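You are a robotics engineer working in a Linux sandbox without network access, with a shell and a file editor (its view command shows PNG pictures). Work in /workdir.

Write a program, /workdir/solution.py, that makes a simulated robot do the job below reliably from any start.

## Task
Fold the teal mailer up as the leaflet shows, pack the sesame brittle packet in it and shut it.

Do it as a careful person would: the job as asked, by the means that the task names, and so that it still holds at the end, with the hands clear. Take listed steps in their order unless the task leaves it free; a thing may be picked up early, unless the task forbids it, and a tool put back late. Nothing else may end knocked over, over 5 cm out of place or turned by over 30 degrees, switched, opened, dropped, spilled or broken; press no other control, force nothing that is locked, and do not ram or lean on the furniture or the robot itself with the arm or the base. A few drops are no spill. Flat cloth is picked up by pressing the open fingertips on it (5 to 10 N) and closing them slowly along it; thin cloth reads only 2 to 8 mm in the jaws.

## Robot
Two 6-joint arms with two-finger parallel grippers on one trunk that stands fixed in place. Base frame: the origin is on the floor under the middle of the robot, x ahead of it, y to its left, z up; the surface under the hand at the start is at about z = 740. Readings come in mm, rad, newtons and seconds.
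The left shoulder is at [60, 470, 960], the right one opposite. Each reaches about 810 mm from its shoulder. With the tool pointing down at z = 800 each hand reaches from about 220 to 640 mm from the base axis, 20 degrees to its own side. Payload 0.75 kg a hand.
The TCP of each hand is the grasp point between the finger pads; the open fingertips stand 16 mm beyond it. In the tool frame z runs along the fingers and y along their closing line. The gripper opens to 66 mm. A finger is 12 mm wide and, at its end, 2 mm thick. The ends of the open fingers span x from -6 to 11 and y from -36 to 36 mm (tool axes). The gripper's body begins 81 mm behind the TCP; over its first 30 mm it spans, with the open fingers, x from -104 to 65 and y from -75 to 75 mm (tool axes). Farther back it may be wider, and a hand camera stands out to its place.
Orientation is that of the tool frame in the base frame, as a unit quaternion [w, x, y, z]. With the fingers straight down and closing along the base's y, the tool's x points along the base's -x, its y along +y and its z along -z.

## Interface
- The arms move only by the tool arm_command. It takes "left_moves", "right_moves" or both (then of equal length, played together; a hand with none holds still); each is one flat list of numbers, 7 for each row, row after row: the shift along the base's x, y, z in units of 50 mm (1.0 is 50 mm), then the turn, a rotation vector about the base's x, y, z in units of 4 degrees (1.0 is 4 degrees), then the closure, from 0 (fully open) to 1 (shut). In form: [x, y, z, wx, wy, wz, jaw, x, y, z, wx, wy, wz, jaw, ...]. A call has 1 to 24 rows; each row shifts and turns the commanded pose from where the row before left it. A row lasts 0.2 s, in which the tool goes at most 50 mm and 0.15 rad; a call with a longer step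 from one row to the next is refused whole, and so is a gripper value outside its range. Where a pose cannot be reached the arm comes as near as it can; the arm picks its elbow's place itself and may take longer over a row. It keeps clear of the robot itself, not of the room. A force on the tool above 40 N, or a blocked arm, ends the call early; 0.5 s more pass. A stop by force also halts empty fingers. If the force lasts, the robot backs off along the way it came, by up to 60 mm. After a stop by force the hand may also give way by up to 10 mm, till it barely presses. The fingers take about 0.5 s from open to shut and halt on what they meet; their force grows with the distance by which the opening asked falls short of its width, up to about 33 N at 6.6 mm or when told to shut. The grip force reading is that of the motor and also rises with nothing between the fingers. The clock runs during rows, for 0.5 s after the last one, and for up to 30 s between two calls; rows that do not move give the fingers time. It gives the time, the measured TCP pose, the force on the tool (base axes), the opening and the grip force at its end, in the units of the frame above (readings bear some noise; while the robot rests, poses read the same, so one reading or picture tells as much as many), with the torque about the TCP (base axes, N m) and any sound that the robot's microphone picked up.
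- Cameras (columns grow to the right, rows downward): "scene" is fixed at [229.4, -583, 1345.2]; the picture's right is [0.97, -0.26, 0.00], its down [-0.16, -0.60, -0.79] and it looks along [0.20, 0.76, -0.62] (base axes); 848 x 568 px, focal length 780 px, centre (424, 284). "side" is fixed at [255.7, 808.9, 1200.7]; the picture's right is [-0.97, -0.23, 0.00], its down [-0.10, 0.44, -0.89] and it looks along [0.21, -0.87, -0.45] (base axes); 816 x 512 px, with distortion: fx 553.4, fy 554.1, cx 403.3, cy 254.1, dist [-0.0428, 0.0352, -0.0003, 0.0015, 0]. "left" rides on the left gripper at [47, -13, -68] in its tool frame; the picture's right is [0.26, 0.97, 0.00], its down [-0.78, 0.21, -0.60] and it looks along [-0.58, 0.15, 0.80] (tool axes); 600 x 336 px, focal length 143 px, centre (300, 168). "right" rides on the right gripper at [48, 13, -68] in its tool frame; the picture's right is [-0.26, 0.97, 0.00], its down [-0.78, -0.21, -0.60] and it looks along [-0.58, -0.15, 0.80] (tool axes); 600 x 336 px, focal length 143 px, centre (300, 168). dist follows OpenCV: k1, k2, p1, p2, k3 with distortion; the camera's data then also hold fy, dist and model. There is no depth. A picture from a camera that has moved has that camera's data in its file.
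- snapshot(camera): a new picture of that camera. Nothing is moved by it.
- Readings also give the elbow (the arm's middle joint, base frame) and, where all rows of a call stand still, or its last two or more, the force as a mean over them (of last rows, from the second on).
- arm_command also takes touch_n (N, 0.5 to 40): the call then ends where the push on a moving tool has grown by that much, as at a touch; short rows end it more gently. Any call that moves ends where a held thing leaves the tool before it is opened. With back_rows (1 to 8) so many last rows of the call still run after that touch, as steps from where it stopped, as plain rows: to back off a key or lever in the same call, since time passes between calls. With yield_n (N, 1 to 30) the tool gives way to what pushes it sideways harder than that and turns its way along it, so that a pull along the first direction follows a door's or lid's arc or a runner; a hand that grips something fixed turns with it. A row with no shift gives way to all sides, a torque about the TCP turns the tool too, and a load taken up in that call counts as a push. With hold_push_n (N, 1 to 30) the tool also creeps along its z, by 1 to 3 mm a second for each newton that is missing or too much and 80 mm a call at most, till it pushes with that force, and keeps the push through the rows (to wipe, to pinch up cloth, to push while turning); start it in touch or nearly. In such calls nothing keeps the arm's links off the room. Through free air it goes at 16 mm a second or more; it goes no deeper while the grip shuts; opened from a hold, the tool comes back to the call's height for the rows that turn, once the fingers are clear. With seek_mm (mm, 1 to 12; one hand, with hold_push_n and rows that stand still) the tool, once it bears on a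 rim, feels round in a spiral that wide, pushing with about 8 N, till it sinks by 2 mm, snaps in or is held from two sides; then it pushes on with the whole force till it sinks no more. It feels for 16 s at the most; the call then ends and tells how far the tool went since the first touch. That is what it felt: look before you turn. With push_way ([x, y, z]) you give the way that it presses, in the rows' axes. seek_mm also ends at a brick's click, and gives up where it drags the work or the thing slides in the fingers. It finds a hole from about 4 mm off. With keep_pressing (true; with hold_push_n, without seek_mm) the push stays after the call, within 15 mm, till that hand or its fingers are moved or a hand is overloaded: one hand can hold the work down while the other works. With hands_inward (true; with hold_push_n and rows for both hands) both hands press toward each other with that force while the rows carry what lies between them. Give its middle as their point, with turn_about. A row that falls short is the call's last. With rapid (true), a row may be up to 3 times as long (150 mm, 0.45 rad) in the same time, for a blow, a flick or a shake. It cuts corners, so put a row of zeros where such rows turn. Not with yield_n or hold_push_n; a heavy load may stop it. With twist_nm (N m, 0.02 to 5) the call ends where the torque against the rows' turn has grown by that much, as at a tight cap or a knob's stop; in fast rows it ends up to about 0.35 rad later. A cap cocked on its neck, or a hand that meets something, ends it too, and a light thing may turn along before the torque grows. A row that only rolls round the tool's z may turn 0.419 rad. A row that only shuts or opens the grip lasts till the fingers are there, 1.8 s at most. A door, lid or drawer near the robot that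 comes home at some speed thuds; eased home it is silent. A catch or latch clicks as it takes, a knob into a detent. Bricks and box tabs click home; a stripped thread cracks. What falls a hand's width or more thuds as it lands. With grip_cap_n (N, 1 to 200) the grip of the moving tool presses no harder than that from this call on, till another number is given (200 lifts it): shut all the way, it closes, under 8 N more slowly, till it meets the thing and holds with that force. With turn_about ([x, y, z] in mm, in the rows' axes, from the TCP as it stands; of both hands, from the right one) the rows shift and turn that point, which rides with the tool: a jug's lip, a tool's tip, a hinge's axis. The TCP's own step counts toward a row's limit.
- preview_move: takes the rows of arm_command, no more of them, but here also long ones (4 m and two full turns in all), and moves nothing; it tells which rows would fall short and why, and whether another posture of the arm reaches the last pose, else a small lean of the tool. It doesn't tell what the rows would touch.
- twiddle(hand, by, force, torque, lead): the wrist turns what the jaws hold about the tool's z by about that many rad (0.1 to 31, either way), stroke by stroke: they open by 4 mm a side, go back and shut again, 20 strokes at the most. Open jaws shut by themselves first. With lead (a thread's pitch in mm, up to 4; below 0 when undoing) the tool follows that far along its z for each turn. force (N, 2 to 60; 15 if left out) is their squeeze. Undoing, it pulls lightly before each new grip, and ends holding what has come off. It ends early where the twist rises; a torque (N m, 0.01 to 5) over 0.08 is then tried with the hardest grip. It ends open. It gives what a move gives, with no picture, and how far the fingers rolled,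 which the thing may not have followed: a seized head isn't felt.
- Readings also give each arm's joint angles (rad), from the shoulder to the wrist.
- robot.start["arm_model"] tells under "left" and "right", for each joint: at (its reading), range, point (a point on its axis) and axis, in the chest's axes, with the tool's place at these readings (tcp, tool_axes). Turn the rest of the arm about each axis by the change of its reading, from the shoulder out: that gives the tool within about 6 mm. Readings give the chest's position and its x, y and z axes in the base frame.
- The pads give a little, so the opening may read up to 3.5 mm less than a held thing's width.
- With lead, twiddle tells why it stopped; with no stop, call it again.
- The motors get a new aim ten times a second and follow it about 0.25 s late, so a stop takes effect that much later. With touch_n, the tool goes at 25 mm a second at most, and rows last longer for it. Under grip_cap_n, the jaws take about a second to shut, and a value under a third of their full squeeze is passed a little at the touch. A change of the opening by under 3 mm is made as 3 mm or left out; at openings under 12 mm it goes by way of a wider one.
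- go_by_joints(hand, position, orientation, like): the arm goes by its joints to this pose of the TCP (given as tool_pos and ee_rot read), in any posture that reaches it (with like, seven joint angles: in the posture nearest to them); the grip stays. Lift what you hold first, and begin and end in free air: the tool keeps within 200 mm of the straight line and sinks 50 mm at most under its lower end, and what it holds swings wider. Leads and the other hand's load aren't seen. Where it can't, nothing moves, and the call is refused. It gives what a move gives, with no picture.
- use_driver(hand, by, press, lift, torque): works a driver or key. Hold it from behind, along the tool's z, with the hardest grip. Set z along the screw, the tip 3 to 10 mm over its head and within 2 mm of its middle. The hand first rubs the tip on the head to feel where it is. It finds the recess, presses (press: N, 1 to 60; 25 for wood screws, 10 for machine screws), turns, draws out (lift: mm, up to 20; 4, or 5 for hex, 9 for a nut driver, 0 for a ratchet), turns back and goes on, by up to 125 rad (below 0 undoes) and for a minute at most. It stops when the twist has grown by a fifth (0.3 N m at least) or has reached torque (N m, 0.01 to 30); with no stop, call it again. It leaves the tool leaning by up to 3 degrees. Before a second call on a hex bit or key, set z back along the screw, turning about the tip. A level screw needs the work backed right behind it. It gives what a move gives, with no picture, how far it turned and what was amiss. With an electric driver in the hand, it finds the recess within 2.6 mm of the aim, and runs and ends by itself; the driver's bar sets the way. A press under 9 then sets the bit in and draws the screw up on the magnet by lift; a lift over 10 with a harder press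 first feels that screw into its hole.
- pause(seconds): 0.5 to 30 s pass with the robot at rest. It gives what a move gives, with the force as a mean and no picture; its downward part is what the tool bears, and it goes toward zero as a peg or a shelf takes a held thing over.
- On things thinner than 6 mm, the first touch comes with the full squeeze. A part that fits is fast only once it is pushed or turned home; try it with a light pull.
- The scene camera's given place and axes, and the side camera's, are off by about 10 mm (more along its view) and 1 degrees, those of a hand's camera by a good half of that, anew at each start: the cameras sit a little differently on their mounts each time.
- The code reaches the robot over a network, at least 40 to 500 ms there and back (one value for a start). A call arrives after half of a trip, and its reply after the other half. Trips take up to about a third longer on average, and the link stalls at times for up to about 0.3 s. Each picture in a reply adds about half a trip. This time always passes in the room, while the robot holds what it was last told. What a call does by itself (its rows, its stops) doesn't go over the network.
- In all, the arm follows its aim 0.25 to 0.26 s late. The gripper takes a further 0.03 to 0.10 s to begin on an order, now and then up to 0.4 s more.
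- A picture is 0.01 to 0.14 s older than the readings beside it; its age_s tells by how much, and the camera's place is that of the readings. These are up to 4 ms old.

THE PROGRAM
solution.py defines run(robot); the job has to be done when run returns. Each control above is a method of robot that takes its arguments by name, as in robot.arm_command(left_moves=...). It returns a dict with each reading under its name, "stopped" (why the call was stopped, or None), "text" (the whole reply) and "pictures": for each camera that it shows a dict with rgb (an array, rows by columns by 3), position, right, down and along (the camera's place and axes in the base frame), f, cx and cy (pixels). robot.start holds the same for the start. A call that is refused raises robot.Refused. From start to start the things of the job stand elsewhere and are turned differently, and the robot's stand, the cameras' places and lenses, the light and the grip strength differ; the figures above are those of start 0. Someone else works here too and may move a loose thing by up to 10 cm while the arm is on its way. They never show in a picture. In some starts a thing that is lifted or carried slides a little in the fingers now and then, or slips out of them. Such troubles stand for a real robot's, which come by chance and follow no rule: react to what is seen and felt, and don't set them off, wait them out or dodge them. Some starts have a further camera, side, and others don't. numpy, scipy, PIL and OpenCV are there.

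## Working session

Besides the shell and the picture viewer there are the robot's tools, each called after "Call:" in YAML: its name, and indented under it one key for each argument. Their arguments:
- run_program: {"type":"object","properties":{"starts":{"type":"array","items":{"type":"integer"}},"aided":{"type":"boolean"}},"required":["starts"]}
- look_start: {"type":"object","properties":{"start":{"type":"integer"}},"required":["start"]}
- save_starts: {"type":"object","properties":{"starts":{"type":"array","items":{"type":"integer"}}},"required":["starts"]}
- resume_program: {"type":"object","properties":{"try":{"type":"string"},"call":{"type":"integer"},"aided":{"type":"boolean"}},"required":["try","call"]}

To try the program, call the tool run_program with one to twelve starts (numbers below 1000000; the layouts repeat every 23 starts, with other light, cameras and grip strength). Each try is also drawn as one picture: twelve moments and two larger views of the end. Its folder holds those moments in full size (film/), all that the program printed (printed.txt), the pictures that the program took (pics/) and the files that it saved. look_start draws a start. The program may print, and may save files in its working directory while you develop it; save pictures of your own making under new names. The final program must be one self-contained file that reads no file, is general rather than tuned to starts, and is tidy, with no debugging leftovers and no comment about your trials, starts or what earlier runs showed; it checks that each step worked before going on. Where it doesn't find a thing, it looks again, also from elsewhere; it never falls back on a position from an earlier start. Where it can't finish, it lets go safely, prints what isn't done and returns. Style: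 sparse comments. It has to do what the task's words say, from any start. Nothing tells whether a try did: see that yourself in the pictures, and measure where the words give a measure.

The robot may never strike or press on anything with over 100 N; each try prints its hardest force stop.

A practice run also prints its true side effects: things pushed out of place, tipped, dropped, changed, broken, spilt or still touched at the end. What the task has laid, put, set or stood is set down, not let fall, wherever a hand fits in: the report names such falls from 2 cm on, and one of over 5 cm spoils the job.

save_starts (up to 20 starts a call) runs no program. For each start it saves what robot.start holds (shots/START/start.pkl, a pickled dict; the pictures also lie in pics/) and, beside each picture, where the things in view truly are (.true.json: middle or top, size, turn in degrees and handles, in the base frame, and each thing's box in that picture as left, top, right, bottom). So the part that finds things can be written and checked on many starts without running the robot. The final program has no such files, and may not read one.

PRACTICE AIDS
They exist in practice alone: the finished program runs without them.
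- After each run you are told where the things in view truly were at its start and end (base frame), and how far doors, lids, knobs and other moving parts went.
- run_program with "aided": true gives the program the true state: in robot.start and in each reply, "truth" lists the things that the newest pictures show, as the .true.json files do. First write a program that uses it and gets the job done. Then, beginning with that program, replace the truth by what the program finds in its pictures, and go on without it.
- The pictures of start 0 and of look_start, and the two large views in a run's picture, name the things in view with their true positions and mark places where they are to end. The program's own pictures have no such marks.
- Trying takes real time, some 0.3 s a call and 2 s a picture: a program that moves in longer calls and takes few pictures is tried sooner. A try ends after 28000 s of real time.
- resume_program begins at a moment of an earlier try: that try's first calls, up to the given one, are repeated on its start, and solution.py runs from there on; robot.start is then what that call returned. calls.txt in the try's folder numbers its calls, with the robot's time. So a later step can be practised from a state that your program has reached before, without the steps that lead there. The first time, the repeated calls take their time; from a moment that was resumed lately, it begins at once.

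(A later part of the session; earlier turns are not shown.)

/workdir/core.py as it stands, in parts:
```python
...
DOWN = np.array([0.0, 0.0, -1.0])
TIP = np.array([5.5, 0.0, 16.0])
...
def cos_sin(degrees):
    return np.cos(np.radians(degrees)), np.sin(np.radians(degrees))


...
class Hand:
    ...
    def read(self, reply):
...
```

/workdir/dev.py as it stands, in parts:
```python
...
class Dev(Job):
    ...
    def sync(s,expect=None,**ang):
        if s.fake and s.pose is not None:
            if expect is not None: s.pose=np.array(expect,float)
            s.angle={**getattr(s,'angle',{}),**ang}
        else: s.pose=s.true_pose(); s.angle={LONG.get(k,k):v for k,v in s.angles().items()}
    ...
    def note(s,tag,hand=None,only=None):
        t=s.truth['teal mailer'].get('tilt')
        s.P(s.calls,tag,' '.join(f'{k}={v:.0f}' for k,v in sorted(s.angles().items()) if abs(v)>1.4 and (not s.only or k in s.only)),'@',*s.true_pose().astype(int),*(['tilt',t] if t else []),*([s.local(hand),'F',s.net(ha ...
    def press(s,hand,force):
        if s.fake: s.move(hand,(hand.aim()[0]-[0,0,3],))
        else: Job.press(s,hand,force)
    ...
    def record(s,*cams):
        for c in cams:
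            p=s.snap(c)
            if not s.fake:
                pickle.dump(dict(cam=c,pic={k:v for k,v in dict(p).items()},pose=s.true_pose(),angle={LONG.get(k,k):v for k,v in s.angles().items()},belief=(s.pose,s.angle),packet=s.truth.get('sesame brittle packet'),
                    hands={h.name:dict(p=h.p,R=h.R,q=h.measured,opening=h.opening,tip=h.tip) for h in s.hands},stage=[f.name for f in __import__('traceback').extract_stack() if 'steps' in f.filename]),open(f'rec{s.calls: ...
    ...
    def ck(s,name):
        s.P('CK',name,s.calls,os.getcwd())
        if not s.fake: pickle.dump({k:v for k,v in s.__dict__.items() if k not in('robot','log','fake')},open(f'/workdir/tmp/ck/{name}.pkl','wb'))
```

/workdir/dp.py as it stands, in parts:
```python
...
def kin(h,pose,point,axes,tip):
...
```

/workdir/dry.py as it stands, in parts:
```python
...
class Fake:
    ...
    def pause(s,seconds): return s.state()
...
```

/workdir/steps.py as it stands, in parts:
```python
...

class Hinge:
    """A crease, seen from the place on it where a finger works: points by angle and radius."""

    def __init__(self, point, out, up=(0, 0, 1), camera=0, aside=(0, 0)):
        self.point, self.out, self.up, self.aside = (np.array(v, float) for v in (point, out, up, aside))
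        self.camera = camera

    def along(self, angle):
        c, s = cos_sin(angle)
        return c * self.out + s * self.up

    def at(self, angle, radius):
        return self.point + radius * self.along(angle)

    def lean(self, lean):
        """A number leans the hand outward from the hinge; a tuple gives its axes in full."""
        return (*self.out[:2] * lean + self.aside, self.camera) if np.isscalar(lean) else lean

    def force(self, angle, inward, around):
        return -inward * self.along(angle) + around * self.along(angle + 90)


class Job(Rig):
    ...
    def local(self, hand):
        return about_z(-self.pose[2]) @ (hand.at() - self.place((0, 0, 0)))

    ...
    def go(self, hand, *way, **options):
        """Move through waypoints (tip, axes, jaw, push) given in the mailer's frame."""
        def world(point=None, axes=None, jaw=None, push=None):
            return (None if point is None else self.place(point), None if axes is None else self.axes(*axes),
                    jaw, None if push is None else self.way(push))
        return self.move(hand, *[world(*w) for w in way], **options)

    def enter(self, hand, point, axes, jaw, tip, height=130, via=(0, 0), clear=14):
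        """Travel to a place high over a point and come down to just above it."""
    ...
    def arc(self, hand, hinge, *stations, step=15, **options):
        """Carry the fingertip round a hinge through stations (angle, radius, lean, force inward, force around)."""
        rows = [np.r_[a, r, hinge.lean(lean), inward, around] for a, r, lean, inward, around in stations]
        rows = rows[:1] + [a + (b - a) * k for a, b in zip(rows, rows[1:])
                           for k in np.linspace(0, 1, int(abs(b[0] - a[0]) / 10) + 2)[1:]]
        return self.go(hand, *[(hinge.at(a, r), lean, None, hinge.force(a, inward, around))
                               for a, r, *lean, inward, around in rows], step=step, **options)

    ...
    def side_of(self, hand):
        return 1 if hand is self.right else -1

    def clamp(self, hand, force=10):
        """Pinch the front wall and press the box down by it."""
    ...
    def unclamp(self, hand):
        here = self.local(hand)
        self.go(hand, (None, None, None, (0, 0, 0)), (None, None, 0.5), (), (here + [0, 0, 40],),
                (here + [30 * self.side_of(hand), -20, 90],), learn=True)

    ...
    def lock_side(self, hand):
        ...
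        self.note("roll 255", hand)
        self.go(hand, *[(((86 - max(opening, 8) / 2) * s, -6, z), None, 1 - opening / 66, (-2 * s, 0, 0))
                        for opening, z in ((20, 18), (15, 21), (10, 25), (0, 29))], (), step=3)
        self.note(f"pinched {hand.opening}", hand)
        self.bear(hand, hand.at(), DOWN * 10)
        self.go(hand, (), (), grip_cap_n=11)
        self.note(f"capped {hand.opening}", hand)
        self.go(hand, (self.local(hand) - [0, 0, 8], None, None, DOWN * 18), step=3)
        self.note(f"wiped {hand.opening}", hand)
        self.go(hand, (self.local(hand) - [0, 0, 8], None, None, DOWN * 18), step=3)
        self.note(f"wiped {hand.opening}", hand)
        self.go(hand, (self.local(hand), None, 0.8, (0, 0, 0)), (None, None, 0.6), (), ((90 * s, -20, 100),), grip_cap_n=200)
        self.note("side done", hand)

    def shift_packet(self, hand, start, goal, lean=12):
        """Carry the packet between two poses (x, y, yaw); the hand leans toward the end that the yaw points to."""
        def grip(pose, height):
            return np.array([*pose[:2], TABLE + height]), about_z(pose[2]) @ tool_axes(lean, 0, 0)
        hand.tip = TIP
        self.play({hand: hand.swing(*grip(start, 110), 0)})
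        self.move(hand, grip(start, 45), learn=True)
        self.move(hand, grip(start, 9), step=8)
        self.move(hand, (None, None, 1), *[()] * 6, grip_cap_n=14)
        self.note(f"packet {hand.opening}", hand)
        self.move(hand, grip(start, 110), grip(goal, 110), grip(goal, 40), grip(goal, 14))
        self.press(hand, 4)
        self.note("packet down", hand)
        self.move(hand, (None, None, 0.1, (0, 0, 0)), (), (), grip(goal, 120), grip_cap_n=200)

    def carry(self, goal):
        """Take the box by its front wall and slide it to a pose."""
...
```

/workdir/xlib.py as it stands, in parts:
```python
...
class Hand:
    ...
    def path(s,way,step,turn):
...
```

```bash
cd /workdir && cat scan.py dp.py hull.py vis.py tools.py ortho.py; cat tmp/s.py; ls runs | tail -12; ls runs/049_start19
```

```text
import sys,pickle,itertools; sys.path.insert(0,'/workdir')
from steps import *
from hull import fingers,BODY,cKDTree
import vis
np.set_printoptions(precision=0,suppress=True,linewidth=200)
S=pickle.load(open('/workdir/shots/19/start.pkl','rb')); A={h:Arm(S,h) for h in HANDS}
GR={}
for n,(_,_,_,p) in vis.PANELS.items():
    g=np.stack(np.meshgrid(np.arange(-203,203,5.),np.arange(-110,262,5.)),-1).reshape(-1,2); g=g[vis.inside(p,g)]
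    GR[n]=np.vstack([np.c_[g,0*g[:,0]],vis.RIMS[n][0]])
FLAT=['base','outer-','outer+','top-','top+','inner-','inner+']; BACK=['back','lid','tuck','wing-','wing+','bear-','bear+']
def mailer(pose,ang,skip=()):
    ang={**{k[:-1]+s:v for k,v in ang.items() if k[-1]=='*' for s in '+-'},**ang}
    return cKDTree(np.vstack([GR[n]@R.T+t for n,(R,t) in vis.frames(pose,ang).items() if n not in skip]))
def config(h,pose,point,axes,jaw=1,tip=TIP):
    Z=about_z(pose[2]); R=Z@tool_axes(*axes); t=np.array([*pose[:2],740])+Z@point; q=A[h].posture(t-R@tip,R)
    if q is None: return None
    p,R,J,P=A[h].chain(q); H=np.vstack([fingers(jaw),BODY])@R.T+p
    L=np.vstack([np.linspace(P[2],P[4],16),np.linspace(P[4],p-R[:,2]*190,3)])
    d=lambda a:np.hypot(np.maximum(a[:,0]-177,0),np.maximum(a[:,2]-833,0)).min()
    l=(H-[*pose[:2],740])@Z; k=(np.abs(l[:,0])<np.interp(l[:,2],[0,53,55,77,101,137,153,206,207],[133,133,77,105,119,119,75,70,0]))
    return dict(q=q,vmax=l[k,1].max() if k.any() else -99,H=H,L=L,far=H[np.linalg.norm(H-t,axis=1)>30],room=min(d(H)-15,d(L)-50,H[-len(BODY):,2].min()-745),
                joint=min(np.degrees(q[4]),(175-abs(np.degrees(q[5])))/2,np.degrees(A[h].range[2,1]-q[2])/2))
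def gap(a,b):
    ta,tb=cKDTree(a['H']),cKDTree(b['H'])
    return min(ta.query(b['H'],distance_upper_bound=80)[0].min()-8,ta.query(b['L'])[0].min()-35,tb.query(a['L'])[0].min()-35,cKDTree(a['L']).query(b['L'])[0].min()-70)
def show(C,M):
    for k in ('joint','room','vmax'): print(k,np.array([c[k] if c else -99 for c in C]))
    print('mailer',np.array([m.query(c['far'])[0].min() if c else -99 for c,m in zip(C,M)]))
def holders(h,pose,C,M,points,lu,lv,cams=range(-180,180,30),top=6,lid=True):
    o=[]
    for pt,a in itertools.product(points,itertools.product(lu,lv,cams)):
        c=config(h,pose,(*pt,3)[:3],a); c2=c and config(h,pose,(*pt[:2],100),a)
        if not c2: continue
        r=[min(c['joint'],c2['joint']),c['room'],min(m.query(c['far'])[0].min() for m in M)*1.5,65-c['vmax'] if lid else 99]
        if min(r)>-1: r.append(min(gap(c,w) for w in C if w)); o.append((min(r),sum(np.minimum(r,30)),pt,a,np.array(r)))
    for x in sorted(o,key=lambda x:-x[0]-.1*x[1])[:top]: print(x[2:])
import sys; sys.path.insert(0,'/workdir')
from scan import *
from hull import box
from functools import lru_cache
HP={j:np.vstack([fingers(j),BODY]) for j in (0,.25,.4,.5,.75,1)}
def hand_pts(point,axes,jaw,tip):
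    R=tool_axes(*axes); P=(HP[jaw]-tip)@R.T; return P+point,np.linalg.norm(P,axis=1)
def kin(h,pose,point,axes,tip):
    Z=about_z(pose[2]); R=Z@tool_axes(*axes); t=np.array([*pose[:2],740])+Z@point; a=A[h]; p=t-R@tip
    heading=np.arctan2(*(p-a.points[0])[1::-1])-np.arctan2(*(a.p0-a.points[0])[1::-1]); r=a.range.copy(); a.range[5]=-9,9
    q,m=a.solve(p,R,np.array([a.q0[0]+heading*a.axes[0,2],.6,1.2,0,1.3,0])); a.range[:]=r
    if m>1 or abs(q[3])>2 or q[4]<.15: return None
    q[5]=np.radians(wrap(np.degrees(q[5]))); P=a.chain(q)[3]; H=BODY@R.T+p; L=np.vstack([np.linspace(P[2],P[4],12),np.linspace(P[4],p-R[:,2]*190,3)])
    d=lambda a:np.hypot(np.maximum(a[:,0]-177,0),np.maximum(a[:,2]-833,0)).min()
    easel=(600+(H[:,2]-740)*.3-H[:,0]).min()
    q=np.degrees(q); return q,dict(q5=q[4]-8,j6=(175-abs(q[5])),q1=(66-q[1])*1.2,room=min(d(H)-15,d(L)-50),easel=easel+10),(L-[*pose[:2],740])@Z
def plan(h,poses,stations,LU,LV,CAM,other=None,near=28,cap=22,show=True):
    """stations: (point,jaw,tip,angles,skip)"""
    layers=[]
    if other: O=[config(HANDS[1-HANDS.index(h)],p,*other) for p in poses]; O=[(cKDTree((o['H']-[*p[:2],740])@about_z(p[2])),(o['L']-[*p[:2],740])@about_z(p[2])) for o,p in zip(O,poses)]
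    for point,jaw,tip,ang,skip in stations:
        M=mailer((0,0,0),ang,skip); lay={}
        for a in itertools.product(LU,LV,CAM):
            P,d=hand_pts(np.array(point,float),a,jaw,tip); m={'table':P[d>60,2].min()-5}
            if m['table']<3: continue
            far=d>near; m['box']=((M.query(P[far]+[0,0,740],distance_upper_bound=40)[0]-1)*np.clip(80/d[far],1,2.5)).min()
            if m['box']<3: continue
            if other: m['hand']=O[0][0].query(P,distance_upper_bound=50)[0].min()-6
            if min(m.values())<2: continue
            Q=[]
            for i,p in enumerate(poses):
                k=kin(h,p,np.array(point,float),a,tip)
                if k is None: break
                Q.append(k[0])
                if other: k[1]['arm']=min(O[i][0].query(k[2])[0].min()-35,cKDTree(P).query(O[i][1])[0].min()-35,cKDTree(k[2]).query(O[i][1])[0].min()-70)
                for n,v in k[1].items(): m[n]=min(m.get(n,99),v)
            else: lay[a]=(min(m.values()),m,np.array(Q))
        layers.append(lay)
    best={a:(min(v[0],cap),min(v[0],cap),[a]) for a,v in layers[0].items()}
    for k in range(1,len(layers)):
        new={}
        for a,v in layers[k].items():
            c=[(min(s,v[0]),t+min(v[0],cap)-.03*(abs(a[0]-b[0])+abs(a[1]-b[1])+abs(wrap(a[2]-b[2]))),p+[a]) for b,(s,t,p) in best.items()
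               if abs(a[0]-b[0])<=12 and abs(a[1]-b[1])<=12 and abs(wrap(a[2]-b[2]))<=31 and np.abs(v[2]-layers[k-1][b][2]).max()<70]
            if c: new[a]=max(c,key=lambda x:x[0]+.05*x[1])
        best=new
        if not best: print('dead at',k,[len(l) for l in layers]); return
    s,t,p=max(best.values(),key=lambda x:x[0]+.05*x[1]); print(h,'margin %.0f'%s)
    for k,a in enumerate(p):
        m=layers[k][a][1]; print('  ',np.round(stations[k][0]),a,{n:int(v) for n,v in m.items() if v<cap-2})
    return p
def fixed(h,poses,points,LU,LV,CAM,states,jaw=1,tip=TIP,others=(),up=60,top=5,near=25):
    Ms=[mailer((0,0,0),a,sk) for a,sk in states]; out=[]
    O=[hand_pts(np.array(p,float),a,j,TIP)[0] for p,a,j in others]; O=cKDTree(np.vstack(O)) if O else None
    for pt in points:
        pt=np.array(pt,float)
        for a in itertools.product(LU,LV,CAM):
            P,d=hand_pts(pt,a,jaw,tip); m={'table':P[d>60,2].min()-5}
            if m['table']<5: continue
            far=d>near; m['box']=min(((M.query(P[far]+[0,0,740],distance_upper_bound=40)[0]-1)*np.clip(80/d[far],1,2)).min() for M in Ms)
            if O: m['hand']=O.query(P,distance_upper_bound=50)[0].min()-6
            if min(m.values())<3: continue
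            for p,z in itertools.product(poses,(0,up)):
                k=kin(h,p,pt+[0,0,z],a,tip)
                if k is None: break
                for n,v in k[1].items(): m[n]=min(m.get(n,99),v)
            else: out.append((min(m.values())+.03*sum(np.minimum(list(m.values()),25)),pt,a,{n:int(v) for n,v in m.items() if v<22}))
    for o in sorted(out,key=lambda o:-o[0])[:top]: print(o[1:])
import numpy as np
from scipy.spatial import cKDTree
def box(x,y,z,d=12):
    g=[np.linspace(a,b,max(2,int((b-a)/d)+2)) for a,b in (x,y,z)]; P=np.stack(np.meshgrid(*g),-1).reshape(-1,3)
    return P[np.any([(P[:,i]==g[i][0])|(P[:,i]==g[i][-1]) for i in range(3)],0)]
def fingers(j):
    o=33*(1-j); P=[]
    for d in np.linspace(0,97,17):
        for x in np.linspace(.5-min(d*.55,32),10.5+min(d*.19,14),4):
            for y in (o+d*.08,o+min(2+d*.5,75-o,42)): P+=[(x,y,16-d),(x,-y,16-d)]
    return np.array(P)
BODY=np.vstack([box((-35,35),(-75,75),(-111,-81)),box((-104,-35),(-30,30),(-125,-81)),box((35,65),(-30,30),(-100,-58)),box((-35,35),(-35,35),(-190,-111))])
def cloud(A,q,j):
    p,R,J,P=A.fk(q,True); H=np.vstack([fingers(j),BODY])@R.T+p; H[:,2]+=max(0,740-H[:-len(BODY),2].min())
    return H,np.vstack([np.linspace(P[2],P[4],16),np.linspace(P[4],p-R[:,2]*190,3)])
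def clash(A,q,j):
    C={h:cloud(A[h],q[h],j[h]) for h in A}; o={}
    (a,la),(b,lb)=C.values(); ta,tb=cKDTree(a),cKDTree(b)
    o['hands']=min(ta.query(b)[0].min()-8,ta.query(lb)[0].min()-35,tb.query(la)[0].min()-35,cKDTree(la).query(lb)[0].min()-70)
    for h,(a,l) in C.items():
        o[h+' table']=a[-len(BODY):,2].min()-740
        d=lambda a:np.hypot(np.maximum(a[:,0]-177,0),np.maximum(a[:,2]-833,0)).min()
        o[h+' platform']=min(d(a)-15,d(l)-50)
    return o
import numpy as np, cv2
from scipy.spatial.transform import Rotation as Rot
def rv(v): return Rot.from_rotvec(v).as_matrix()
TABLE=740.; HALF=1.35
def panels():
    def sym(p): return p+[(-u,v) for u,v in p[::-1]]
    def arc(u,v,r,a,b): return [(u+r*np.cos(t),v+r*np.sin(t)) for t in np.radians(np.linspace(a,b,5))]
    P={'base':(None,None,None,sym([(85.9,-54),(85.9,54)])),
       'front':('base',(0,-54),(0,-1),sym([(83.5,-54),(83.5,-107.8)]+arc(0,-107.8,10.5,0,80))),
       'back':('base',(0,54),(0,1),sym([(83.5,54),(83.5,107)])),
       'lid':('back',(0,107),(0,1),sym([(75.3,107),(75.3,211.6)])),
       'tuck':('lid',(0,211.6),(0,1),sym([(70.4,211.6)]+arc(48.4,238.3,22,0,90)))}
    ear=[(82.4,57.5),(131,57.5),(133.3,60),(133.3,89.5),(108,104),(82.4,106)]
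    inner=[(145.6,51.3),(198.5,48.5),(198.5,37.5),(202,36),(202,20.5),(198.5,19)]
    for s,k in ((-1,'-'),(1,'+')):
        def add(name,parent,u,p): P[name+k]=(parent,(s*u,0),(s,0),[(s*a,b) for a,b in p])
        add('fear','front',82.4,[(u,-v) for u,v in ear]); add('bear','back',82.4,ear)
        add('outer','base',85.9,[(85.9,55.5),(138.8,55.5),(138.8,-55.5),(85.9,-55.5)])
        add('top','outer'+k,138.8,[(138.8,51.5),(145.6,51.5),(145.6,-51.5),(138.8,-51.5)])
        add('inner','top'+k,145.6,inner+[(u,-v) for u,v in inner[::-1]])
        add('wing','lid',74.5,[(74.5,206.5),(119.3,191),(119.3,155),(105,131),(90,115),(77,109),(74.5,109)])
    out={}
    for n,(par,at,d,p) in P.items():
        p=np.array(p,float)
        if np.sum(p[:,0]*np.roll(p[:,1],-1)-p[:,1]*np.roll(p[:,0],-1))<0: p=p[::-1]
        out[n]=(par,par and np.array([*at,0.]),par and np.cross([*d,0.],[0,0,1]),np.c_[p,np.zeros(len(p))])
    return out
PANELS=panels(); NAMES=list(PANELS)
def rim(p,step=4):
    S=[];N=[]
    for a,b in zip(p,np.roll(p,-1,0)):
        L=np.linalg.norm(b-a); n=max(1,int(L/step)); t=(b-a)/L
        S+=[a+(b-a)*(k+.5)/n for k in range(n)]; N+=[(t[1],-t[0],0)]*n
    return np.array(S),np.array(N)
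RIMS={n:rim(p[3]) for n,p in PANELS.items()}
def frames(pose,ang):
    F={'base':(rv([0,0,np.radians(pose[2])]),np.array([pose[0],pose[1],TABLE+HALF]))}
    for n,(par,at,ax,_) in PANELS.items():
        if par:
            R,t=F[par]; r=rv(ax*np.radians(ang.get(n,0))); F[n]=(R@r,t+R@(at-r@at))
    return F
class View:
    def __init__(s,c):
        s.p=np.array(c['position'],float); s.R=Rot.from_matrix(np.array([c['right'],c['down'],c['along']]).T).as_matrix()
        s.f=np.array([c['f'],c.get('fy',c['f'])]); s.c=np.array([c['cx'],c['cy']],float); s.k=c.get('dist'); s.rgb=c['rgb']
        f=c['rgb'].astype('f4'); s.chroma=cv2.GaussianBlur((f[...,1]+f[...,2])/2-f[...,0],(0,0),.7); s.light=cv2.GaussianBlur(f.max(2),(0,0),.7)
        s.teal=(s.chroma>20)&(s.chroma>.3*s.light)&(np.abs(f[...,1]-f[...,2])<.6*s.chroma+6)
        s.pivot=s.p.copy(); s.p0,s.R0=s.p.copy(),s.R.copy(); s.d=np.zeros(6); s.sigma=np.array([10,10,10,.02,.02,.02])
    def move(s,d):
        s.d=d; r=rv(d[3:]); s.p=s.pivot+d[:3]+r@(s.p0-s.pivot); s.R=r@s.R0
    def px(s,P):
        c=(P-s.p)@s.R; x=c[...,:2]/np.maximum(c[...,2:],1)
        if s.k is not None:
            r=np.minimum((x*x).sum(-1,keepdims=True),2); x=x*(1+s.k[0]*r+s.k[1]*r*r)
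        return x*s.f+s.c-.5
    def depth(s,P): return (P-s.p)@s.R[:,2]
def sample(im,p): return cv2.remap(im,p[...,0].astype('f4'),p[...,1].astype('f4'),cv2.INTER_LINEAR,borderValue=np.nan)
def inside(poly,q):
    a,b=poly[:,None,:2],np.roll(poly,-1,0)[:,None,:2]; dy=b[...,1]-a[...,1]
    return (((a[...,1]>q[:,1])!=(b[...,1]>q[:,1]))&(q[:,0]<a[...,0]+(q[:,1]-a[...,1])*(b[...,0]-a[...,0])/np.where(dy==0,1,dy))).sum(0)%2==1
def covered(F,eye,P):
    hit=np.zeros(len(P),bool)
    for n,(R,t) in F.items():
        o=(eye-t)@R; d=(P-eye)@R; k=(np.sign(o[2])*HALF-o[2])/np.where(np.abs(d[:,2])<1e-9,1e-9,d[:,2])
        hit|=(k>0)&inside(PANELS[n][3],o+k[:,None]*d)
    return hit
def outline(v,F):
    P=[];N=[];T=[];I=[]
    for i,(n,(R,t)) in enumerate(F.items()):
        S,U=RIMS[n]; side=np.sign((v.p-t)@R[:,2])
        P.append((S+[0,0,side*HALF])@R.T+t); N.append(U@R.T); T.append(np.cross([0,0,1],U)@R.T); I+=[i]*len(S)
    P,N,T=map(np.vstack,(P,N,T)); I=np.array(I); x=v.px(P); h,w=v.teal.shape
    k=(v.depth(P)>15)&(x>2).all(1)&(x<[w-3,h-3]).all(1); P,N,T,I,x=P[k],N[k],T[k],I[k],x[k]
    t=v.px(P+T*.5)-x; n=t[:,::-1]*[1,-1]/np.linalg.norm(t,axis=1,keepdims=True); g=((v.px(P+N*.5)-x)*n).sum(1)*2; n*=np.sign(g)[:,None]
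    out=np.minimum(2.5/np.maximum(np.abs(g),1e-3),25)[:,None]
    k=~covered(F,v.p,P+N*out)&~covered(F,v.p,P+N*out*.3)&(np.abs(g)>.1)
    return P[k],x[k],n[k],I[k]
def find_edges(v,x,n,reach):
    t=np.arange(-reach-5,reach+5.1,.5); Q=x[:,None]+t[None,:,None]*n[:,None]; C=sample(v.chroma,Q); L=sample(v.light,Q)
    a,b=C[:,6:-14],C[:,14:-6]; g=C[:,9:-11]-C[:,11:-9]; t=t[10:-10]
    ok=(a>20)&(a>.28*L[:,6:-14])&(b<.45*a)&(np.maximum(L[:,14:-6],L[:,20:])>.75*L[:,6:-14])&(g>.12*a)
    ok[:,1:-1]&=(g[:,1:-1]>=g[:,:-2])&(g[:,1:-1]>g[:,2:]); ok[:,[0,-1]]=False
    j=np.argmin(np.where(ok,np.abs(t),1e9),1); i=np.arange(len(x)); found=ok[i,j]; j=np.clip(j,1,len(t)-2)
    l,m,r=g[i,j-1],g[i,j],g[i,j+1]
    with np.errstate(all='ignore'): return np.where(found,t[j]+.25*(l-r)/(l-2*m+r),0),found
def chain(n): return [n]+chain(PANELS[n][0]) if PANELS[n][0] else []
def fit(views,pose,ang,loose={},spose=(.01,.01,.01),reach=(24,16,10,6,4,3,3)):
    free=list(loose); x0=np.r_[pose,[ang.get(n,0) for n in free],np.zeros(6*len(views))]; m=3+len(free)
    x=np.r_[x0[:m],np.concatenate([v.d for v in views])]; sig=np.r_[spose,[loose[n] for n in free],np.concatenate([v.sigma for v in views])]
    for r in reach:
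        ang={**ang,**dict(zip(free,x[3:m]))}; F=frames(x[:3],ang); rows=[];res=[];total=0
        for k,v in enumerate(views):
            P,u,n,I=outline(v,F); total+=len(P)
            if not len(P): continue
            e,ok=find_edges(v,u,n,r); P,u,n,I,e=P[ok],u[ok],n[ok],I[ok],e[ok]
            G=np.stack([((v.px(P+d*.2)-u)*n).sum(1)/.2 for d in np.eye(3)],1); J=np.zeros((len(P),len(x)))
            J[:,:2]=G[:,:2]; J[:,2]=np.cross(P-F['base'][1],G)[:,2]*np.pi/180
            for j,name in enumerate(free):
                R,t=F[name]; _,at,ax,_=PANELS[name]; below=np.array([name in chain(a) for a in NAMES])[I]
                J[:,3+j]=below*(np.cross(P-R@at-t,G)@(R@ax))*np.pi/180
            J[:,m+6*k:m+6*k+6]=-np.c_[G,np.cross(P-v.pivot-v.d[:3],G)]; rows.append(J); res.append(e)
        if not rows: return x[:3],ang,dict(n=0,good=0,total=total,sd=sig[:m],rms=9)
        J=np.vstack(rows); e=np.concatenate(res); dx=np.zeros(len(x))
        for c in (r/2,r/4,r/6):
            c=max(c,.6); w=1/(1+((e-J@dx)/c)**2)**2/(4*c)**2
            A=J.T@(J*w[:,None])+np.diag(sig**-2.); dx=np.linalg.solve(A,J.T@(w*e)+(x0-x)/sig**2)
        x=x+dx
        for k,v in enumerate(views): v.move(x[m+6*k:m+6*k+6])
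    e=e-J@dx; good=np.abs(e)<1.2
    return x[:3],{**ang,**dict(zip(free,x[3:m]))},dict(n=len(e),good=int(good.sum()),total=total,sd=np.sqrt(np.diag(np.linalg.inv(A))),rms=np.sqrt(np.mean(e[good]**2)) if good.any() else 9)
def draw(v,pose,ang,k=2):
    im=cv2.resize(v.rgb,None,fx=k,fy=k,interpolation=cv2.INTER_CUBIC); F=frames(pose,ang)
    for n,(R,t) in F.items():
        P=RIMS[n][0]@R.T+t+R[:,2]*HALF*np.sign((v.p-t)@R[:,2])
        for p in v.px(P[v.depth(P)>15]):
            if np.abs(p).max()<2000: cv2.circle(im,tuple(int(a) for a in (p+.5)*k),1,(255,255,0),-1)
    P,u,n,I=outline(v,F)
    if len(P):
        e,ok=find_edges(v,u,n,3)
        for p,g in zip(u,ok&(np.abs(e)<1.2)): cv2.circle(im,tuple(int(a) for a in (p+.5)*k),2,(0,255,0) if g else (255,0,0),-1)
    return im[...,::-1]
import cv2, numpy as np, json, glob, os, sys
def montage(files, out, scale=1.0, cols=2, crop=None):
    ims=[]
    for f in files:
        im=cv2.imread(f) if isinstance(f,str) else f
        if crop: im=im[crop[1]:crop[3],crop[0]:crop[2]]
        im=cv2.resize(im,None,fx=scale,fy=scale,interpolation=cv2.INTER_CUBIC if scale>1 else cv2.INTER_AREA)
        if isinstance(f,str): cv2.putText(im,os.path.basename(f)[:-4],(3,14),0,0.5,(0,255,255),1)
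        ims.append(im)
    h=max(i.shape[0] for i in ims); w=max(i.shape[1] for i in ims)
    rows=(len(ims)+cols-1)//cols
    M=np.zeros((rows*h,cols*w,3),np.uint8)
    for k,i in enumerate(ims): M[k//cols*h:k//cols*h+i.shape[0],k%cols*w:k%cols*w+i.shape[1]]=i
    cv2.imwrite(out,M)
if __name__=='__main__':
    import argparse
    p=argparse.ArgumentParser(); p.add_argument('files',nargs='+'); p.add_argument('-s',type=float,default=1); p.add_argument('-c',type=int,default=2); p.add_argument('-x',default=None); p.add_argument('-o',default='/workdir/tmp/m.png')
    a=p.parse_args(); montage(a.files,a.o,a.s,a.c,[int(v) for v in a.x.split(',')] if a.x else None)
import pickle,json,numpy as np,cv2,sys
def proj(c,P):
    d=P-np.array(c['position']); x=d@np.array(c['right']); y=d@np.array(c['down']); z=d@np.array(c['along']); x/=z; y/=z
    if c.get('dist') is not None and np.any(c.get('dist')):
        k1,k2,p1,p2,k3=c['dist'][:5]; r=x*x+y*y; g=1+k1*r+k2*r*r+k3*r**3; x,y=x*g+2*p1*x*y+p2*(r+2*x*x),y*g+p1*(r+2*y*y)+2*p2*x*y
    return np.where(z>0,x*c['f']+c['cx'],-1),y*c.get('fy',c['f'])+c['cy']
def ortho(c,s=3):
    X,Y=np.meshgrid(np.arange(820,100,-s),np.arange(560,-400,-s),indexing='ij')
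    u,v=proj(c,np.stack([X,Y,X*0+740.],-1)); return cv2.remap(c['rgb'],u.astype('f4'),v.astype('f4'),cv2.INTER_LINEAR)
if __name__=='__main__':
    T=[]
    for n in range(23):
        s=pickle.load(open(f'shots/{n}/start.pkl','rb')); im=np.ascontiguousarray(ortho(s['pictures']['scene']))
        for x in (200,400,600): cv2.line(im,(0,(820-x)//3),(320,(820-x)//3),(255,0,0),1)
        cv2.line(im,(560//3,0),(560//3,240),(255,0,0),1); cv2.putText(im,str(n),(3,18),0,.7,(255,255,0),2); T.append(im)
    T+= [T[0]*0]*2
    cv2.imwrite('tmp/m.png',np.vstack([np.hstack(T[i:i+5]) for i in range(0,25,5)])[...,::-1])
import sys; sys.path.insert(0,'/workdir')
from dp import *
h=sys.argv[1]; s=1 if h=='right' else -1; k='+' if s>0 else '-'; o='-' if s>0 else '+'; oh=HANDS[1-HANDS.index(h)]
BOX={'front':90,'back':90,'fear*':90,'bear*':90,'outer*':90,'top*':85,'inner*':95}
poses=[(385,40,-90),(372,20,-88),(385,90,-90)]
for phi in (62,80):
    c,sn=cos_sin(phi); P=lambda u,x:np.array([u,54+x*c,54+x*sn])
    print('phi',phi,'holder',oh)
    fixed(oh,poses,[P(-s*u,82) for u in (10,)],[-s*x for x in (10,20,30)],[90-phi],[0,180],[({**BOX,'lid':phi-90},['lid','tuck','wing-','wing+'])],up=0,top=3)
    H=Hinge(P(74.5*s,66),(s,0,0),(0,-sn,c)); st=[]
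    for a,r in ((-40,44),(-10,36),(25,35),(60,35),(95,35),(125,35),(145,35)):
        st.append((H.at(a,r),1,TIP,{**BOX,'lid':phi-90,'wing'+k:max(a,0),'wing'+o:90},['wing'+k]))
    cams=list(range(-180,180,20))
    plan(h,poses[:2],st,[s*x for x in (10,20,30,40,50)],range(-30,41,10),cams,other=(P(-10*s,82),(-20*s,90-phi,90-90*s)))
038_start19
039_start19
040_start19
041_start19
042_start19
043_start19
044_start19
045_start19
046_start19
047_start19
048_start19
049_start19
calls.txt
film
film.png
log.txt
pics
printed.txt
rec216.pkl
rec219.pkl
rec224.pkl
rec238.pkl
rec251.pkl
solution.py
strain.txt
```

View /workdir/start0/pics/000_scene.png

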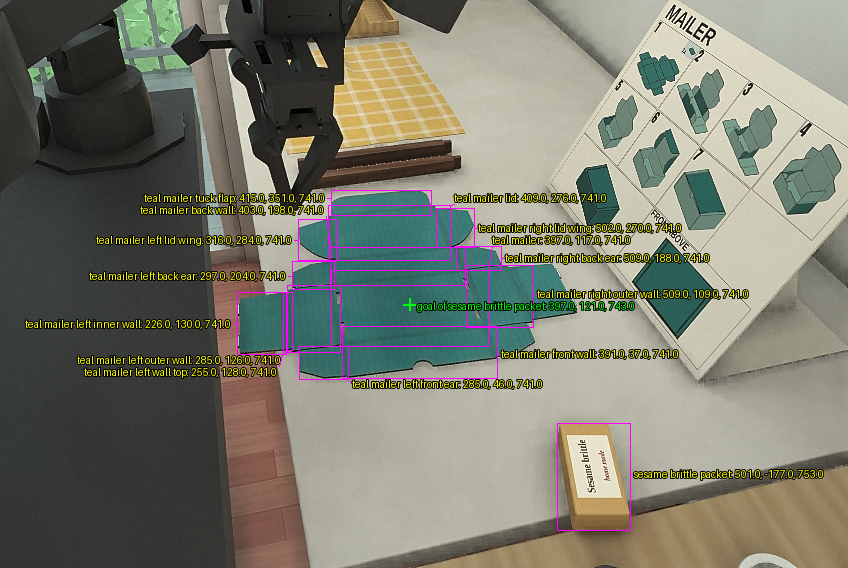

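```bash
cd /workdir && ls runs/049_start19/pics runs/049_start19/film; ./lg 190 | tail -8; python3 - <<'E'
import pickle,cv2,numpy as np
r=pickle.load(open('runs/049_start19/rec251.pkl','rb')); print(r['pose'],r['angle']); cv2.imwrite('tmp/m.png',r['pic']['rgb'][...,::-1])
E
```

```text
runs/049_start19/film:
00_423s.png
01_423s.png
02_423s.png
03_446s.png
04_449s.png
05_474s.png
06_474s.png
07_498s.png
08_526s.png
09_526s.png
10_526s.png
11_526s.png

runs/049_start19/pics:
251_scene.json
251_scene.png
265_scene.json
265_scene.png
268_left.json
268_left.png
273_right.json
273_right.png
288_scene.json
288_scene.png
302_scene.json
302_scene.png
243 roll 255 B=88 F=90 i+=58 o+=90 t+=99 @ 374 45 -86 [73.6 -6.9 19.2] F [18 -9  6] max 17 20
244 pinched 8.3 B=88 F=90 i+=111 o+=90 t+=69 @ 373 44 -87 [ 82.  -10.1  22. ] F [-16   9 -12] max 16 22
246 capped 9.0 B=88 F=90 i+=103 o+=90 t+=78 @ 373 43 -87 [ 82.6 -10.3  20.6] F [-12   9  12] max 15 19
  > 247 ['heard: click, click']
247 wiped 9.3 B=89 F=90 i+=98 o+=90 t+=82 @ 372 43 -87 [ 82.9 -12.7   6.7] F [-11   7  14] max 15 19
248 wiped 9.0 B=89 F=90 i+=98 o+=90 t+=82 @ 372 43 -87 [ 82.6 -13.8   2.6] F [-2  2 30] max 15 29
249 side done B=89 F=90 i+=97 o+=90 t+=82 @ 372 43 -88 [ 89.  -22.4 100.9] F [ 1 -1 -7] max 16 7
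CK l 251 /workdir/runs/049_start19
[372.  43. -88.] {'wing-': 0.2, 'bear-': 89.5, 'lid': -28.9, 'back': 89.2, 'tuck': -0.9, 'outer-': 89.5, 'top-': 80.8, 'inner-': 98.3, 'wing+': 0.2, 'bear+': 89.5, 'fear-': 89.5, 'front': 89.9, 'fear+': 89.5, 'outer+': 89.5, 'top+': 82.0, 'inner+': 97.2}
```

View /workdir/tmp/m.png

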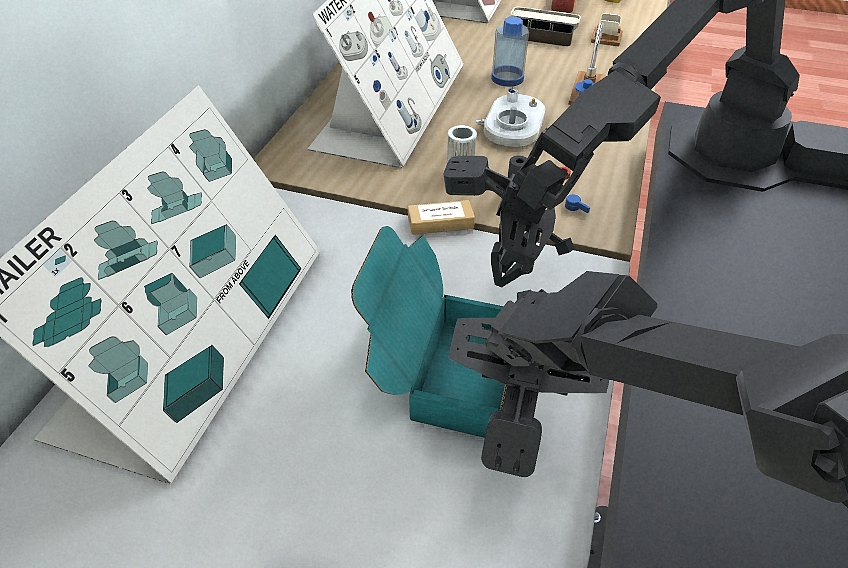

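```bash
cd /workdir && cat > tmp/s.py <<'E'
import sys; sys.path.insert(0,'/workdir')
from dp import *
BOX={'front':90,'back':90,'fear*':90,'bear*':90,'outer*':90,'top*':85,'inner*':95}
poses=[(385,40,-90),(365,40,-90),(385,90,-90)]
for h in HANDS:
  s=1 if h=='right' else -1
  for phi in (80,90,98):
    c,sn=cos_sin(phi); P=lambda u,x:np.array([u,54+x*c,54+x*sn])
    for cam in (0,180):
      for lu in (10,25,40):
        o=[]
        for p in poses:
          for pt in (P(s*30,80),P(s*30,170),P(s*110,72)):
            k=kin(h,p,pt,(s*lu,90-phi,cam),TIP)
            o.append('--' if k is None else '%s%d'%min(((n,v) for n,v in k[1].items()),key=lambda x:x[1]))
        print(h,phi,cam,lu,*o)
E
python3 tmp/s.py
```

```text
left 80 0 10 q122 -- q135 q127 q123 q139 q131 q129 q141
left 80 0 25 q131 q131 q140 q135 q137 q144 q138 q140 q145
left 80 0 40 q135 q139 q142 q139 q144 q145 q140 q145 q145
left 80 180 10 q119 -- q134 q124 q117 q138 q129 q126 q140
left 80 180 25 q130 q129 q140 q134 q135 q143 q137 q138 q144
left 80 180 40 q135 q138 q142 q138 q143 q145 q140 q144 q145
left 90 0 10 q134 q137 q145 q137 j640 q148 q142 q146 q550
left 90 0 25 q140 q146 q542 q543 q150 q540 q543 q154 q542
left 90 0 40 q537 q547 q539 q534 q545 q537 q538 q548 q542
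left 90 180 10 q132 q134 q144 q135 q139 q147 q140 q145 q150
left 90 180 25 q139 q145 q543 q143 q149 q541 q544 q153 q543
left 90 180 40 q537 q548 q539 q535 q545 q537 q539 q549 q542
left 98 0 10 j639 j638 q542 j637 j636 q540 j644 j642 q539
left 98 0 25 q534 q546 q531 q532 q545 q529 q532 q545 q531
left 98 0 40 q527 q536 q529 q524 q533 q528 q528 q537 q533
left 98 180 10 q139 q145 q543 q142 q149 q541 q546 q155 q540
left 98 180 25 q535 q548 q531 q533 q546 q529 q533 q546 q532
left 98 180 40 q527 q536 q530 q525 q534 q528 q529 q538 q533
right 80 0 10 -- -- q119 -- -- q124 -- -- --
right 80 0 25 q111 -- q129 q118 -- q133 -- -- q120
right 80 0 40 q123 q123 q134 q127 q129 q138 q111 -- q128
right 80 180 10 -- -- q122 -- -- q127 -- -- q15
right 80 180 25 q115 -- q131 q120 q113 q135 -- -- q122
right 80 180 40 q124 q125 q135 q128 q131 q138 q114 -- q128
right 90 0 10 q18 -- q131 q116 -- q135 -- -- q120
right 90 0 25 q125 q127 q139 q129 q133 q142 q110 -- q131
right 90 0 40 q132 q138 q536 q535 q142 q534 q123 q127 q136
right 90 180 10 q113 -- q133 q119 q112 q137 -- -- q123
right 90 180 25 q127 q130 q140 q131 q135 q541 q114 -- q132
right 90 180 40 q133 q139 q536 q534 q143 q534 q124 q129 q536
right 98 0 10 q121 q123 q138 q125 q129 q141 -- -- q128
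right 98 0 25 q132 q139 q534 q135 q143 q532 q121 q125 q137
right 98 0 40 q527 q537 q526 q525 q535 q524 q129 q137 q526
right 98 180 10 q124 q127 j639 q128 j630 j637 -- -- q130
right 98 180 25 q134 j640 q533 q137 j639 q531 q123 q128 q536
right 98 180 40 q526 q536 q526 q524 q534 q524 q529 q138 q525
```

```bash
cd /workdir && python3 - <<'E'
s=open('steps.py').read()
s=s.replace('''        self.note(f"wiped {hand.opening}", hand)
        self.go(hand, (self.local(hand) - [0, 0, 8], None, None, DOWN * 18), step=3)
        self.note(f"wiped {hand.opening}", hand)
''','''        self.note(f"wiped {hand.opening}", hand)
''')
s=s.replace('''    def shift_packet(self''','''    def hold_lid(self, hand):
        """Pinch the lid through its tuck flap, stand it upright and press the box down by it."""
        s = self.side_of(hand)
        lid = Hinge((32 * s, 54, 54.3), (0, 1, 0), camera=-90 - 90 * s, aside=(28 * s, 0))
        rest = 90 + self.angle["lid"]
        upright = max(rest, 86)
        self.enter(hand, lid.at(rest, 153), lid.lean(-8), 0, TIP, height=230, clear=18)
        self.go(hand, (lid.at(rest, 135),), step=12)
        self.arc(hand, lid, (rest, 135, -8, 0, 0), (upright + 8 * (rest < upright), 132, 90 - upright, 0, 0))
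        self.go(hand, (lid.at(upright, 125), None, 0.6), (lid.at(upright, 86),), (None, None, 1), (), (), step=10)
        self.note("lid pinched", hand)
        self.press(hand, 14)
        depth = self.local(hand)[2] - 54.3
        self.arc(hand, lid, (upright, depth, 90 - upright, 14, 0), (UPRIGHT, depth, 90 - UPRIGHT, 14, 2), step=6)
        self.note("lid held", hand)

    def release_lid(self, hand):
        here = self.local(hand)
        self.go(hand, (here, None, None, (0, 0, 0)), (here + [0, 8, 0], None, 0.3), (), (here + [0, 14, 85],),
                (here + [90 * self.side_of(hand), 0, 95],), step=15, learn=True)

    def fold_wing(self, hand):
        """Lead the wing round with the front finger, then pinch it to the lid against the rear one."""
        s, (c, sin) = self.side_of(hand), cos_sin(UPRIGHT)
        wing = Hinge((74.5 * s, 54 + 70 * c, 54.3 + 70 * sin), (s, 0, 0), (0, -sin, c))
        axes, way = (33 * s, 90 - UPRIGHT, 90 - 90 * s), []
        for angle, radius, around, opening in ((-48, 38, 0, 30), (-15, 28, 1, 30), (20, 27, 3, 45), (55, 30, 5, 55), (90, 32, 7, 55),
                                               (110, 33, 5, 36), (125, 34, 2, 29), (140, 36, 0, 23), (152, 38, 0, 17)):
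            way.append((wing.at(angle, radius) - wing.up * opening / 2, axes, 1 - opening / 66, wing.force(angle, 0, around)))
        self.enter(hand, way[0][0], axes, way[0][2], TIP * [0, 1, 1], height=190, clear=32)
        self.go(hand, way[0], step=12)
        for k, point in enumerate(way[1:]):
            self.go(hand, point, step=8)
            self.note(f"wing {k} {hand.opening}", hand)
        self.robot.pause(seconds=4)
        self.go(hand, *[(wing.at(angle, 35) - wing.up * opening / 2, None, 1 - opening / 66, (0, 0, 0))
                        for angle, opening in ((135, 34), (110, 50), (80, 55), (60, 55))], step=10)
        self.go(hand, (self.local(hand) + [60 * s, 0, 60],))
        self.note("wing free", hand)

    def shift_packet(self''')
s=s.replace('''class Hinge:''','''UPRIGHT = 96


class Hinge:''',1)
open('steps.py','w').write(s)
E
cat > solution.py <<'E'
import sys; sys.path.insert(0,'/workdir')
from dev import *
def run(robot):
    j=Dev(robot,'l'); L,R=j.hands; j.only=['w+','w-','lid','T']
    j.go(L,((-150,-30,160),))
    j.carry(np.array([368,5,-90.])); j.sync((368,5,-90)); j.go(R,((120,-60,160),)); j.clamp(L); j.ck('m')
    j.hold_lid(R); j.unclamp(L); j.record('scene'); j.sync(lid=6); j.ck('n')
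    j.fold_wing(L); j.record('scene'); j.release_lid(R); j.record('scene'); j.sync(lid=-5); j.ck('o')
E
python3 dry.py 19
```

```text
dry ok 293
run:7 hold_lid:301 {right lid: 9}
run:8 fold_wing:325 {left lid: 2}
run:8 fold_wing:328 {left lid: 2}
run:8 release_lid:311 {right lid: 1}
```

Call:
resume_program:
  try: "049_start19"
  call: 251
  aided: true

```text
start 19: the program ran to its end; ended at 604 s after 42 calls; force stops 0; side effects: none; picture: runs/050_start19/film.png
truly, at the start (base frame, mm): teal mailer middle [420.0, -13.0, 741.0], turned 4.0 degrees; sesame brittle packet middle [466.0, -183.0, 753.0], turned -156.0 degrees; teal mailer inside top [420.0, -9.0, 743.0], turned 4.0 degrees; pleated sleeve middle [505.0, -400.0, 782.0], turned 90.0 degrees; carbon cartridge middle [395.0, -365.0, 776.0], turned 90.0 degrees; teal mailer left lid wing middle [315.0, 141.0, 741.0], turned to 0.0 degrees (shut 90.0, open 0.0); teal mailer left back ear middle [309.0, 59.0, 741.0], turned to 0.0 degrees (shut 90.0, open 0.0); teal mailer lid middle [409.0, 146.0, 741.0], turned to -0.0 degrees (shut 90.0, open 0.0); teal mailer back wall middle [414.0, 67.0, 741.0], turned to -0.0 degrees (shut 90.0, open 0.0); teal mailer tuck flap middle [404.0, 221.0, 741.0], turned to -0.0 degrees (shut 90.0, open 0.0); teal mailer left outer wall middle [308.0, -21.0, 741.0], turned to -0.0 degrees (shut 90.0, open 0.0); teal mailer left wall top middle [278.0, -23.0, 741.0], turned to 0.0 degrees (shut 90.0, open 0.0); teal mailer left inner wall middle [249.0, -25.0, 741.0], turned to 0.0 degrees (shut 90.0, open 0.0); teal mailer right lid wing middle [502.0, 154.0, 741.0], turned to 0.0 degrees (shut 90.0, open 0.0); teal mailer right back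 ear middle [520.0, 73.0, 741.0], turned to 0.0 degrees (shut 90.0, open 0.0); filter lever middle [286.0, -360.0, 749.0], turned -120.0 degrees
truly, at the end (base frame, mm): teal mailer middle [365.0, 2.0, 741.0], turned -89.0 degrees; sesame brittle packet middle [498.0, -252.0, 753.0], turned -153.0 degrees; teal mailer inside top [369.0, 3.0, 743.0], turned -89.0 degrees; teal mailer left lid wing middle [400.0, 77.0, 849.0], turned to 92.9 degrees (shut 90.0, open 0.0); teal mailer right lid wing middle [422.0, -90.0, 848.0], turned to 0.2 degrees (shut 90.0, open 0.0); teal mailer tuck flap middle [423.0, 4.0, 922.0], turned to 0.9 degrees (shut 90.0, open 0.0); teal mailer left wall top middle [364.0, 85.0, 795.0], turned to 80.9 degrees (shut 90.0, open 0.0); teal mailer lid middle [420.0, 4.0, 847.0], turned to -3.9 degrees (shut 90.0, open 0.0); teal mailer left back ear middle [394.0, 86.0, 766.0], turned to 89.5 degrees (shut 90.0, open 0.0); teal mailer left outer wall middle [364.0, 88.0, 768.0], turned to 89.5 degrees (shut 90.0, open 0.0); teal mailer left inner wall middle [364.0, 81.0, 770.0], turned to 98.2 degrees (shut 90.0, open 0.0); teal mailer right wall top middle [367.0, -80.0, 795.0], turned to 82.0 degrees (shut 90.0, open 0.0); teal mailer right back ear middle [397.0, -80.0, 766.0], turned to 89.5 degrees (shut 90.0, open 0.0); teal mailer right outer wall middle [367.0, -84.0, 768.0], turned to 89.5 degrees (shut 90.0, open 0.0); teal mailer right inner wall middle [367.0, -76.0, 769.0], turned to 97.1 degrees (shut 90.0, open 0.0); teal mailer back wall middle [419.0, 4.0, 768.0], turned to 91.3 degrees (shut 90.0, open 0.0)
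truly, parts that move: teal mailer left lid wing turns from 90 (shut) to 0 (open) degrees: 0 at the start, 0 to 160.2 on the way, 92.9 at the end; teal mailer left back ear turns from 90 (shut) to 0 (open) degrees: 0 at the start, 0 to 90 on the way, 89.5 at the end; teal mailer lid turns from 90 (shut) to 0 (open) degrees: -0 at the start, -29.3 to 6.4 on the way, -3.9 at the end; teal mailer back wall turns from 90 (shut) to 0 (open) degrees: -0 at the start, -0 to 91.5 on the way, 91.3 at the end; teal mailer tuck flap turns from 90 (shut) to 0 (open) degrees: -0 at the start, -0.8 to 0.9 on the way, 0.9 at the end; teal mailer left outer wall turns from 90 (shut) to 0 (open) degrees: -0 at the start, -0 to 90.5 on the way, 89.5 at the end; teal mailer left wall top turns from 90 (shut) to 0 (open) degrees: 0 at the start, 0 to 99.1 on the way, 80.9 at the end; teal mailer left inner wall turns from 90 (shut) to 0 (open) degrees: 0 at the start, 0 to 102.3 on the way, 98.2 at the end
```

```bash
cd /workdir && ./lg 190
```

```text
257 carried lid=-29 @ 366 6 -89 [ 14.2 -55.9  34.8] F [-11   7  -5] max 5 13
264 clamped lid=-29 @ 368 6 -90 tilt 1 [-36.2 -54.   36.5] F [-1 -1 12] max 11 7
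CK m 264 /workdir/runs/050_start19
270 lid pinched lid=-6 @ 368 6 -90 tilt 1 [ 30.8  59.  142.6] F [-1  3  5] max 15 5
272 lid held lid=6 @ 368 6 -90 [ 31.5  41.1 140.6] F [-12  11   9] max 15 19
CK n 274 /workdir/runs/050_start19
280 wing 0 30.4 lid=6 @ 366 4 -89 [-100.8   66.7  127.2] F [ 6 10 -4] max 12 11
281 wing 1 44.8 lid=6 w-=19 @ 365 4 -88 [-99.8  60.  126.8] F [ 5 12 -3] max 13 10
282 wing 2 55.0 lid=6 w-=49 @ 364 3 -88 [-91.5  49.  126.3] F [ 3  9 -4] max 10 10
283 wing 3 55.4 lid=6 w-=101 @ 364 3 -87 [-69.9  40.6 126.7] F [-10  -7   1] max 12 9
284 wing 4 36.5 lid=6 w-=123 @ 365 3 -88 [-61.   35.9 125.7] F [-10  -6   1] max 11 9
285 wing 5 29.1 lid=6 w-=134 @ 365 3 -89 [-54.8  34.1 124.1] F [-10  -8   1] max 12 9
286 wing 6 23.4 lid=6 w-=145 @ 366 3 -89 [-47.6  34.1 122.2] F [-9 -8  0] max 12 8
287 wing 7 15.4 lid=6 w-=160 @ 365 3 -89 [-40.9  35.8 121.3] F [-10  -9   1] max 13 7
290 wing free lid=6 w-=93 @ 366 2 -89 [-148.2   41.5  186.5] F [ 5  8 -2] max 9 7
CK o 293 /workdir/runs/050_start19
```

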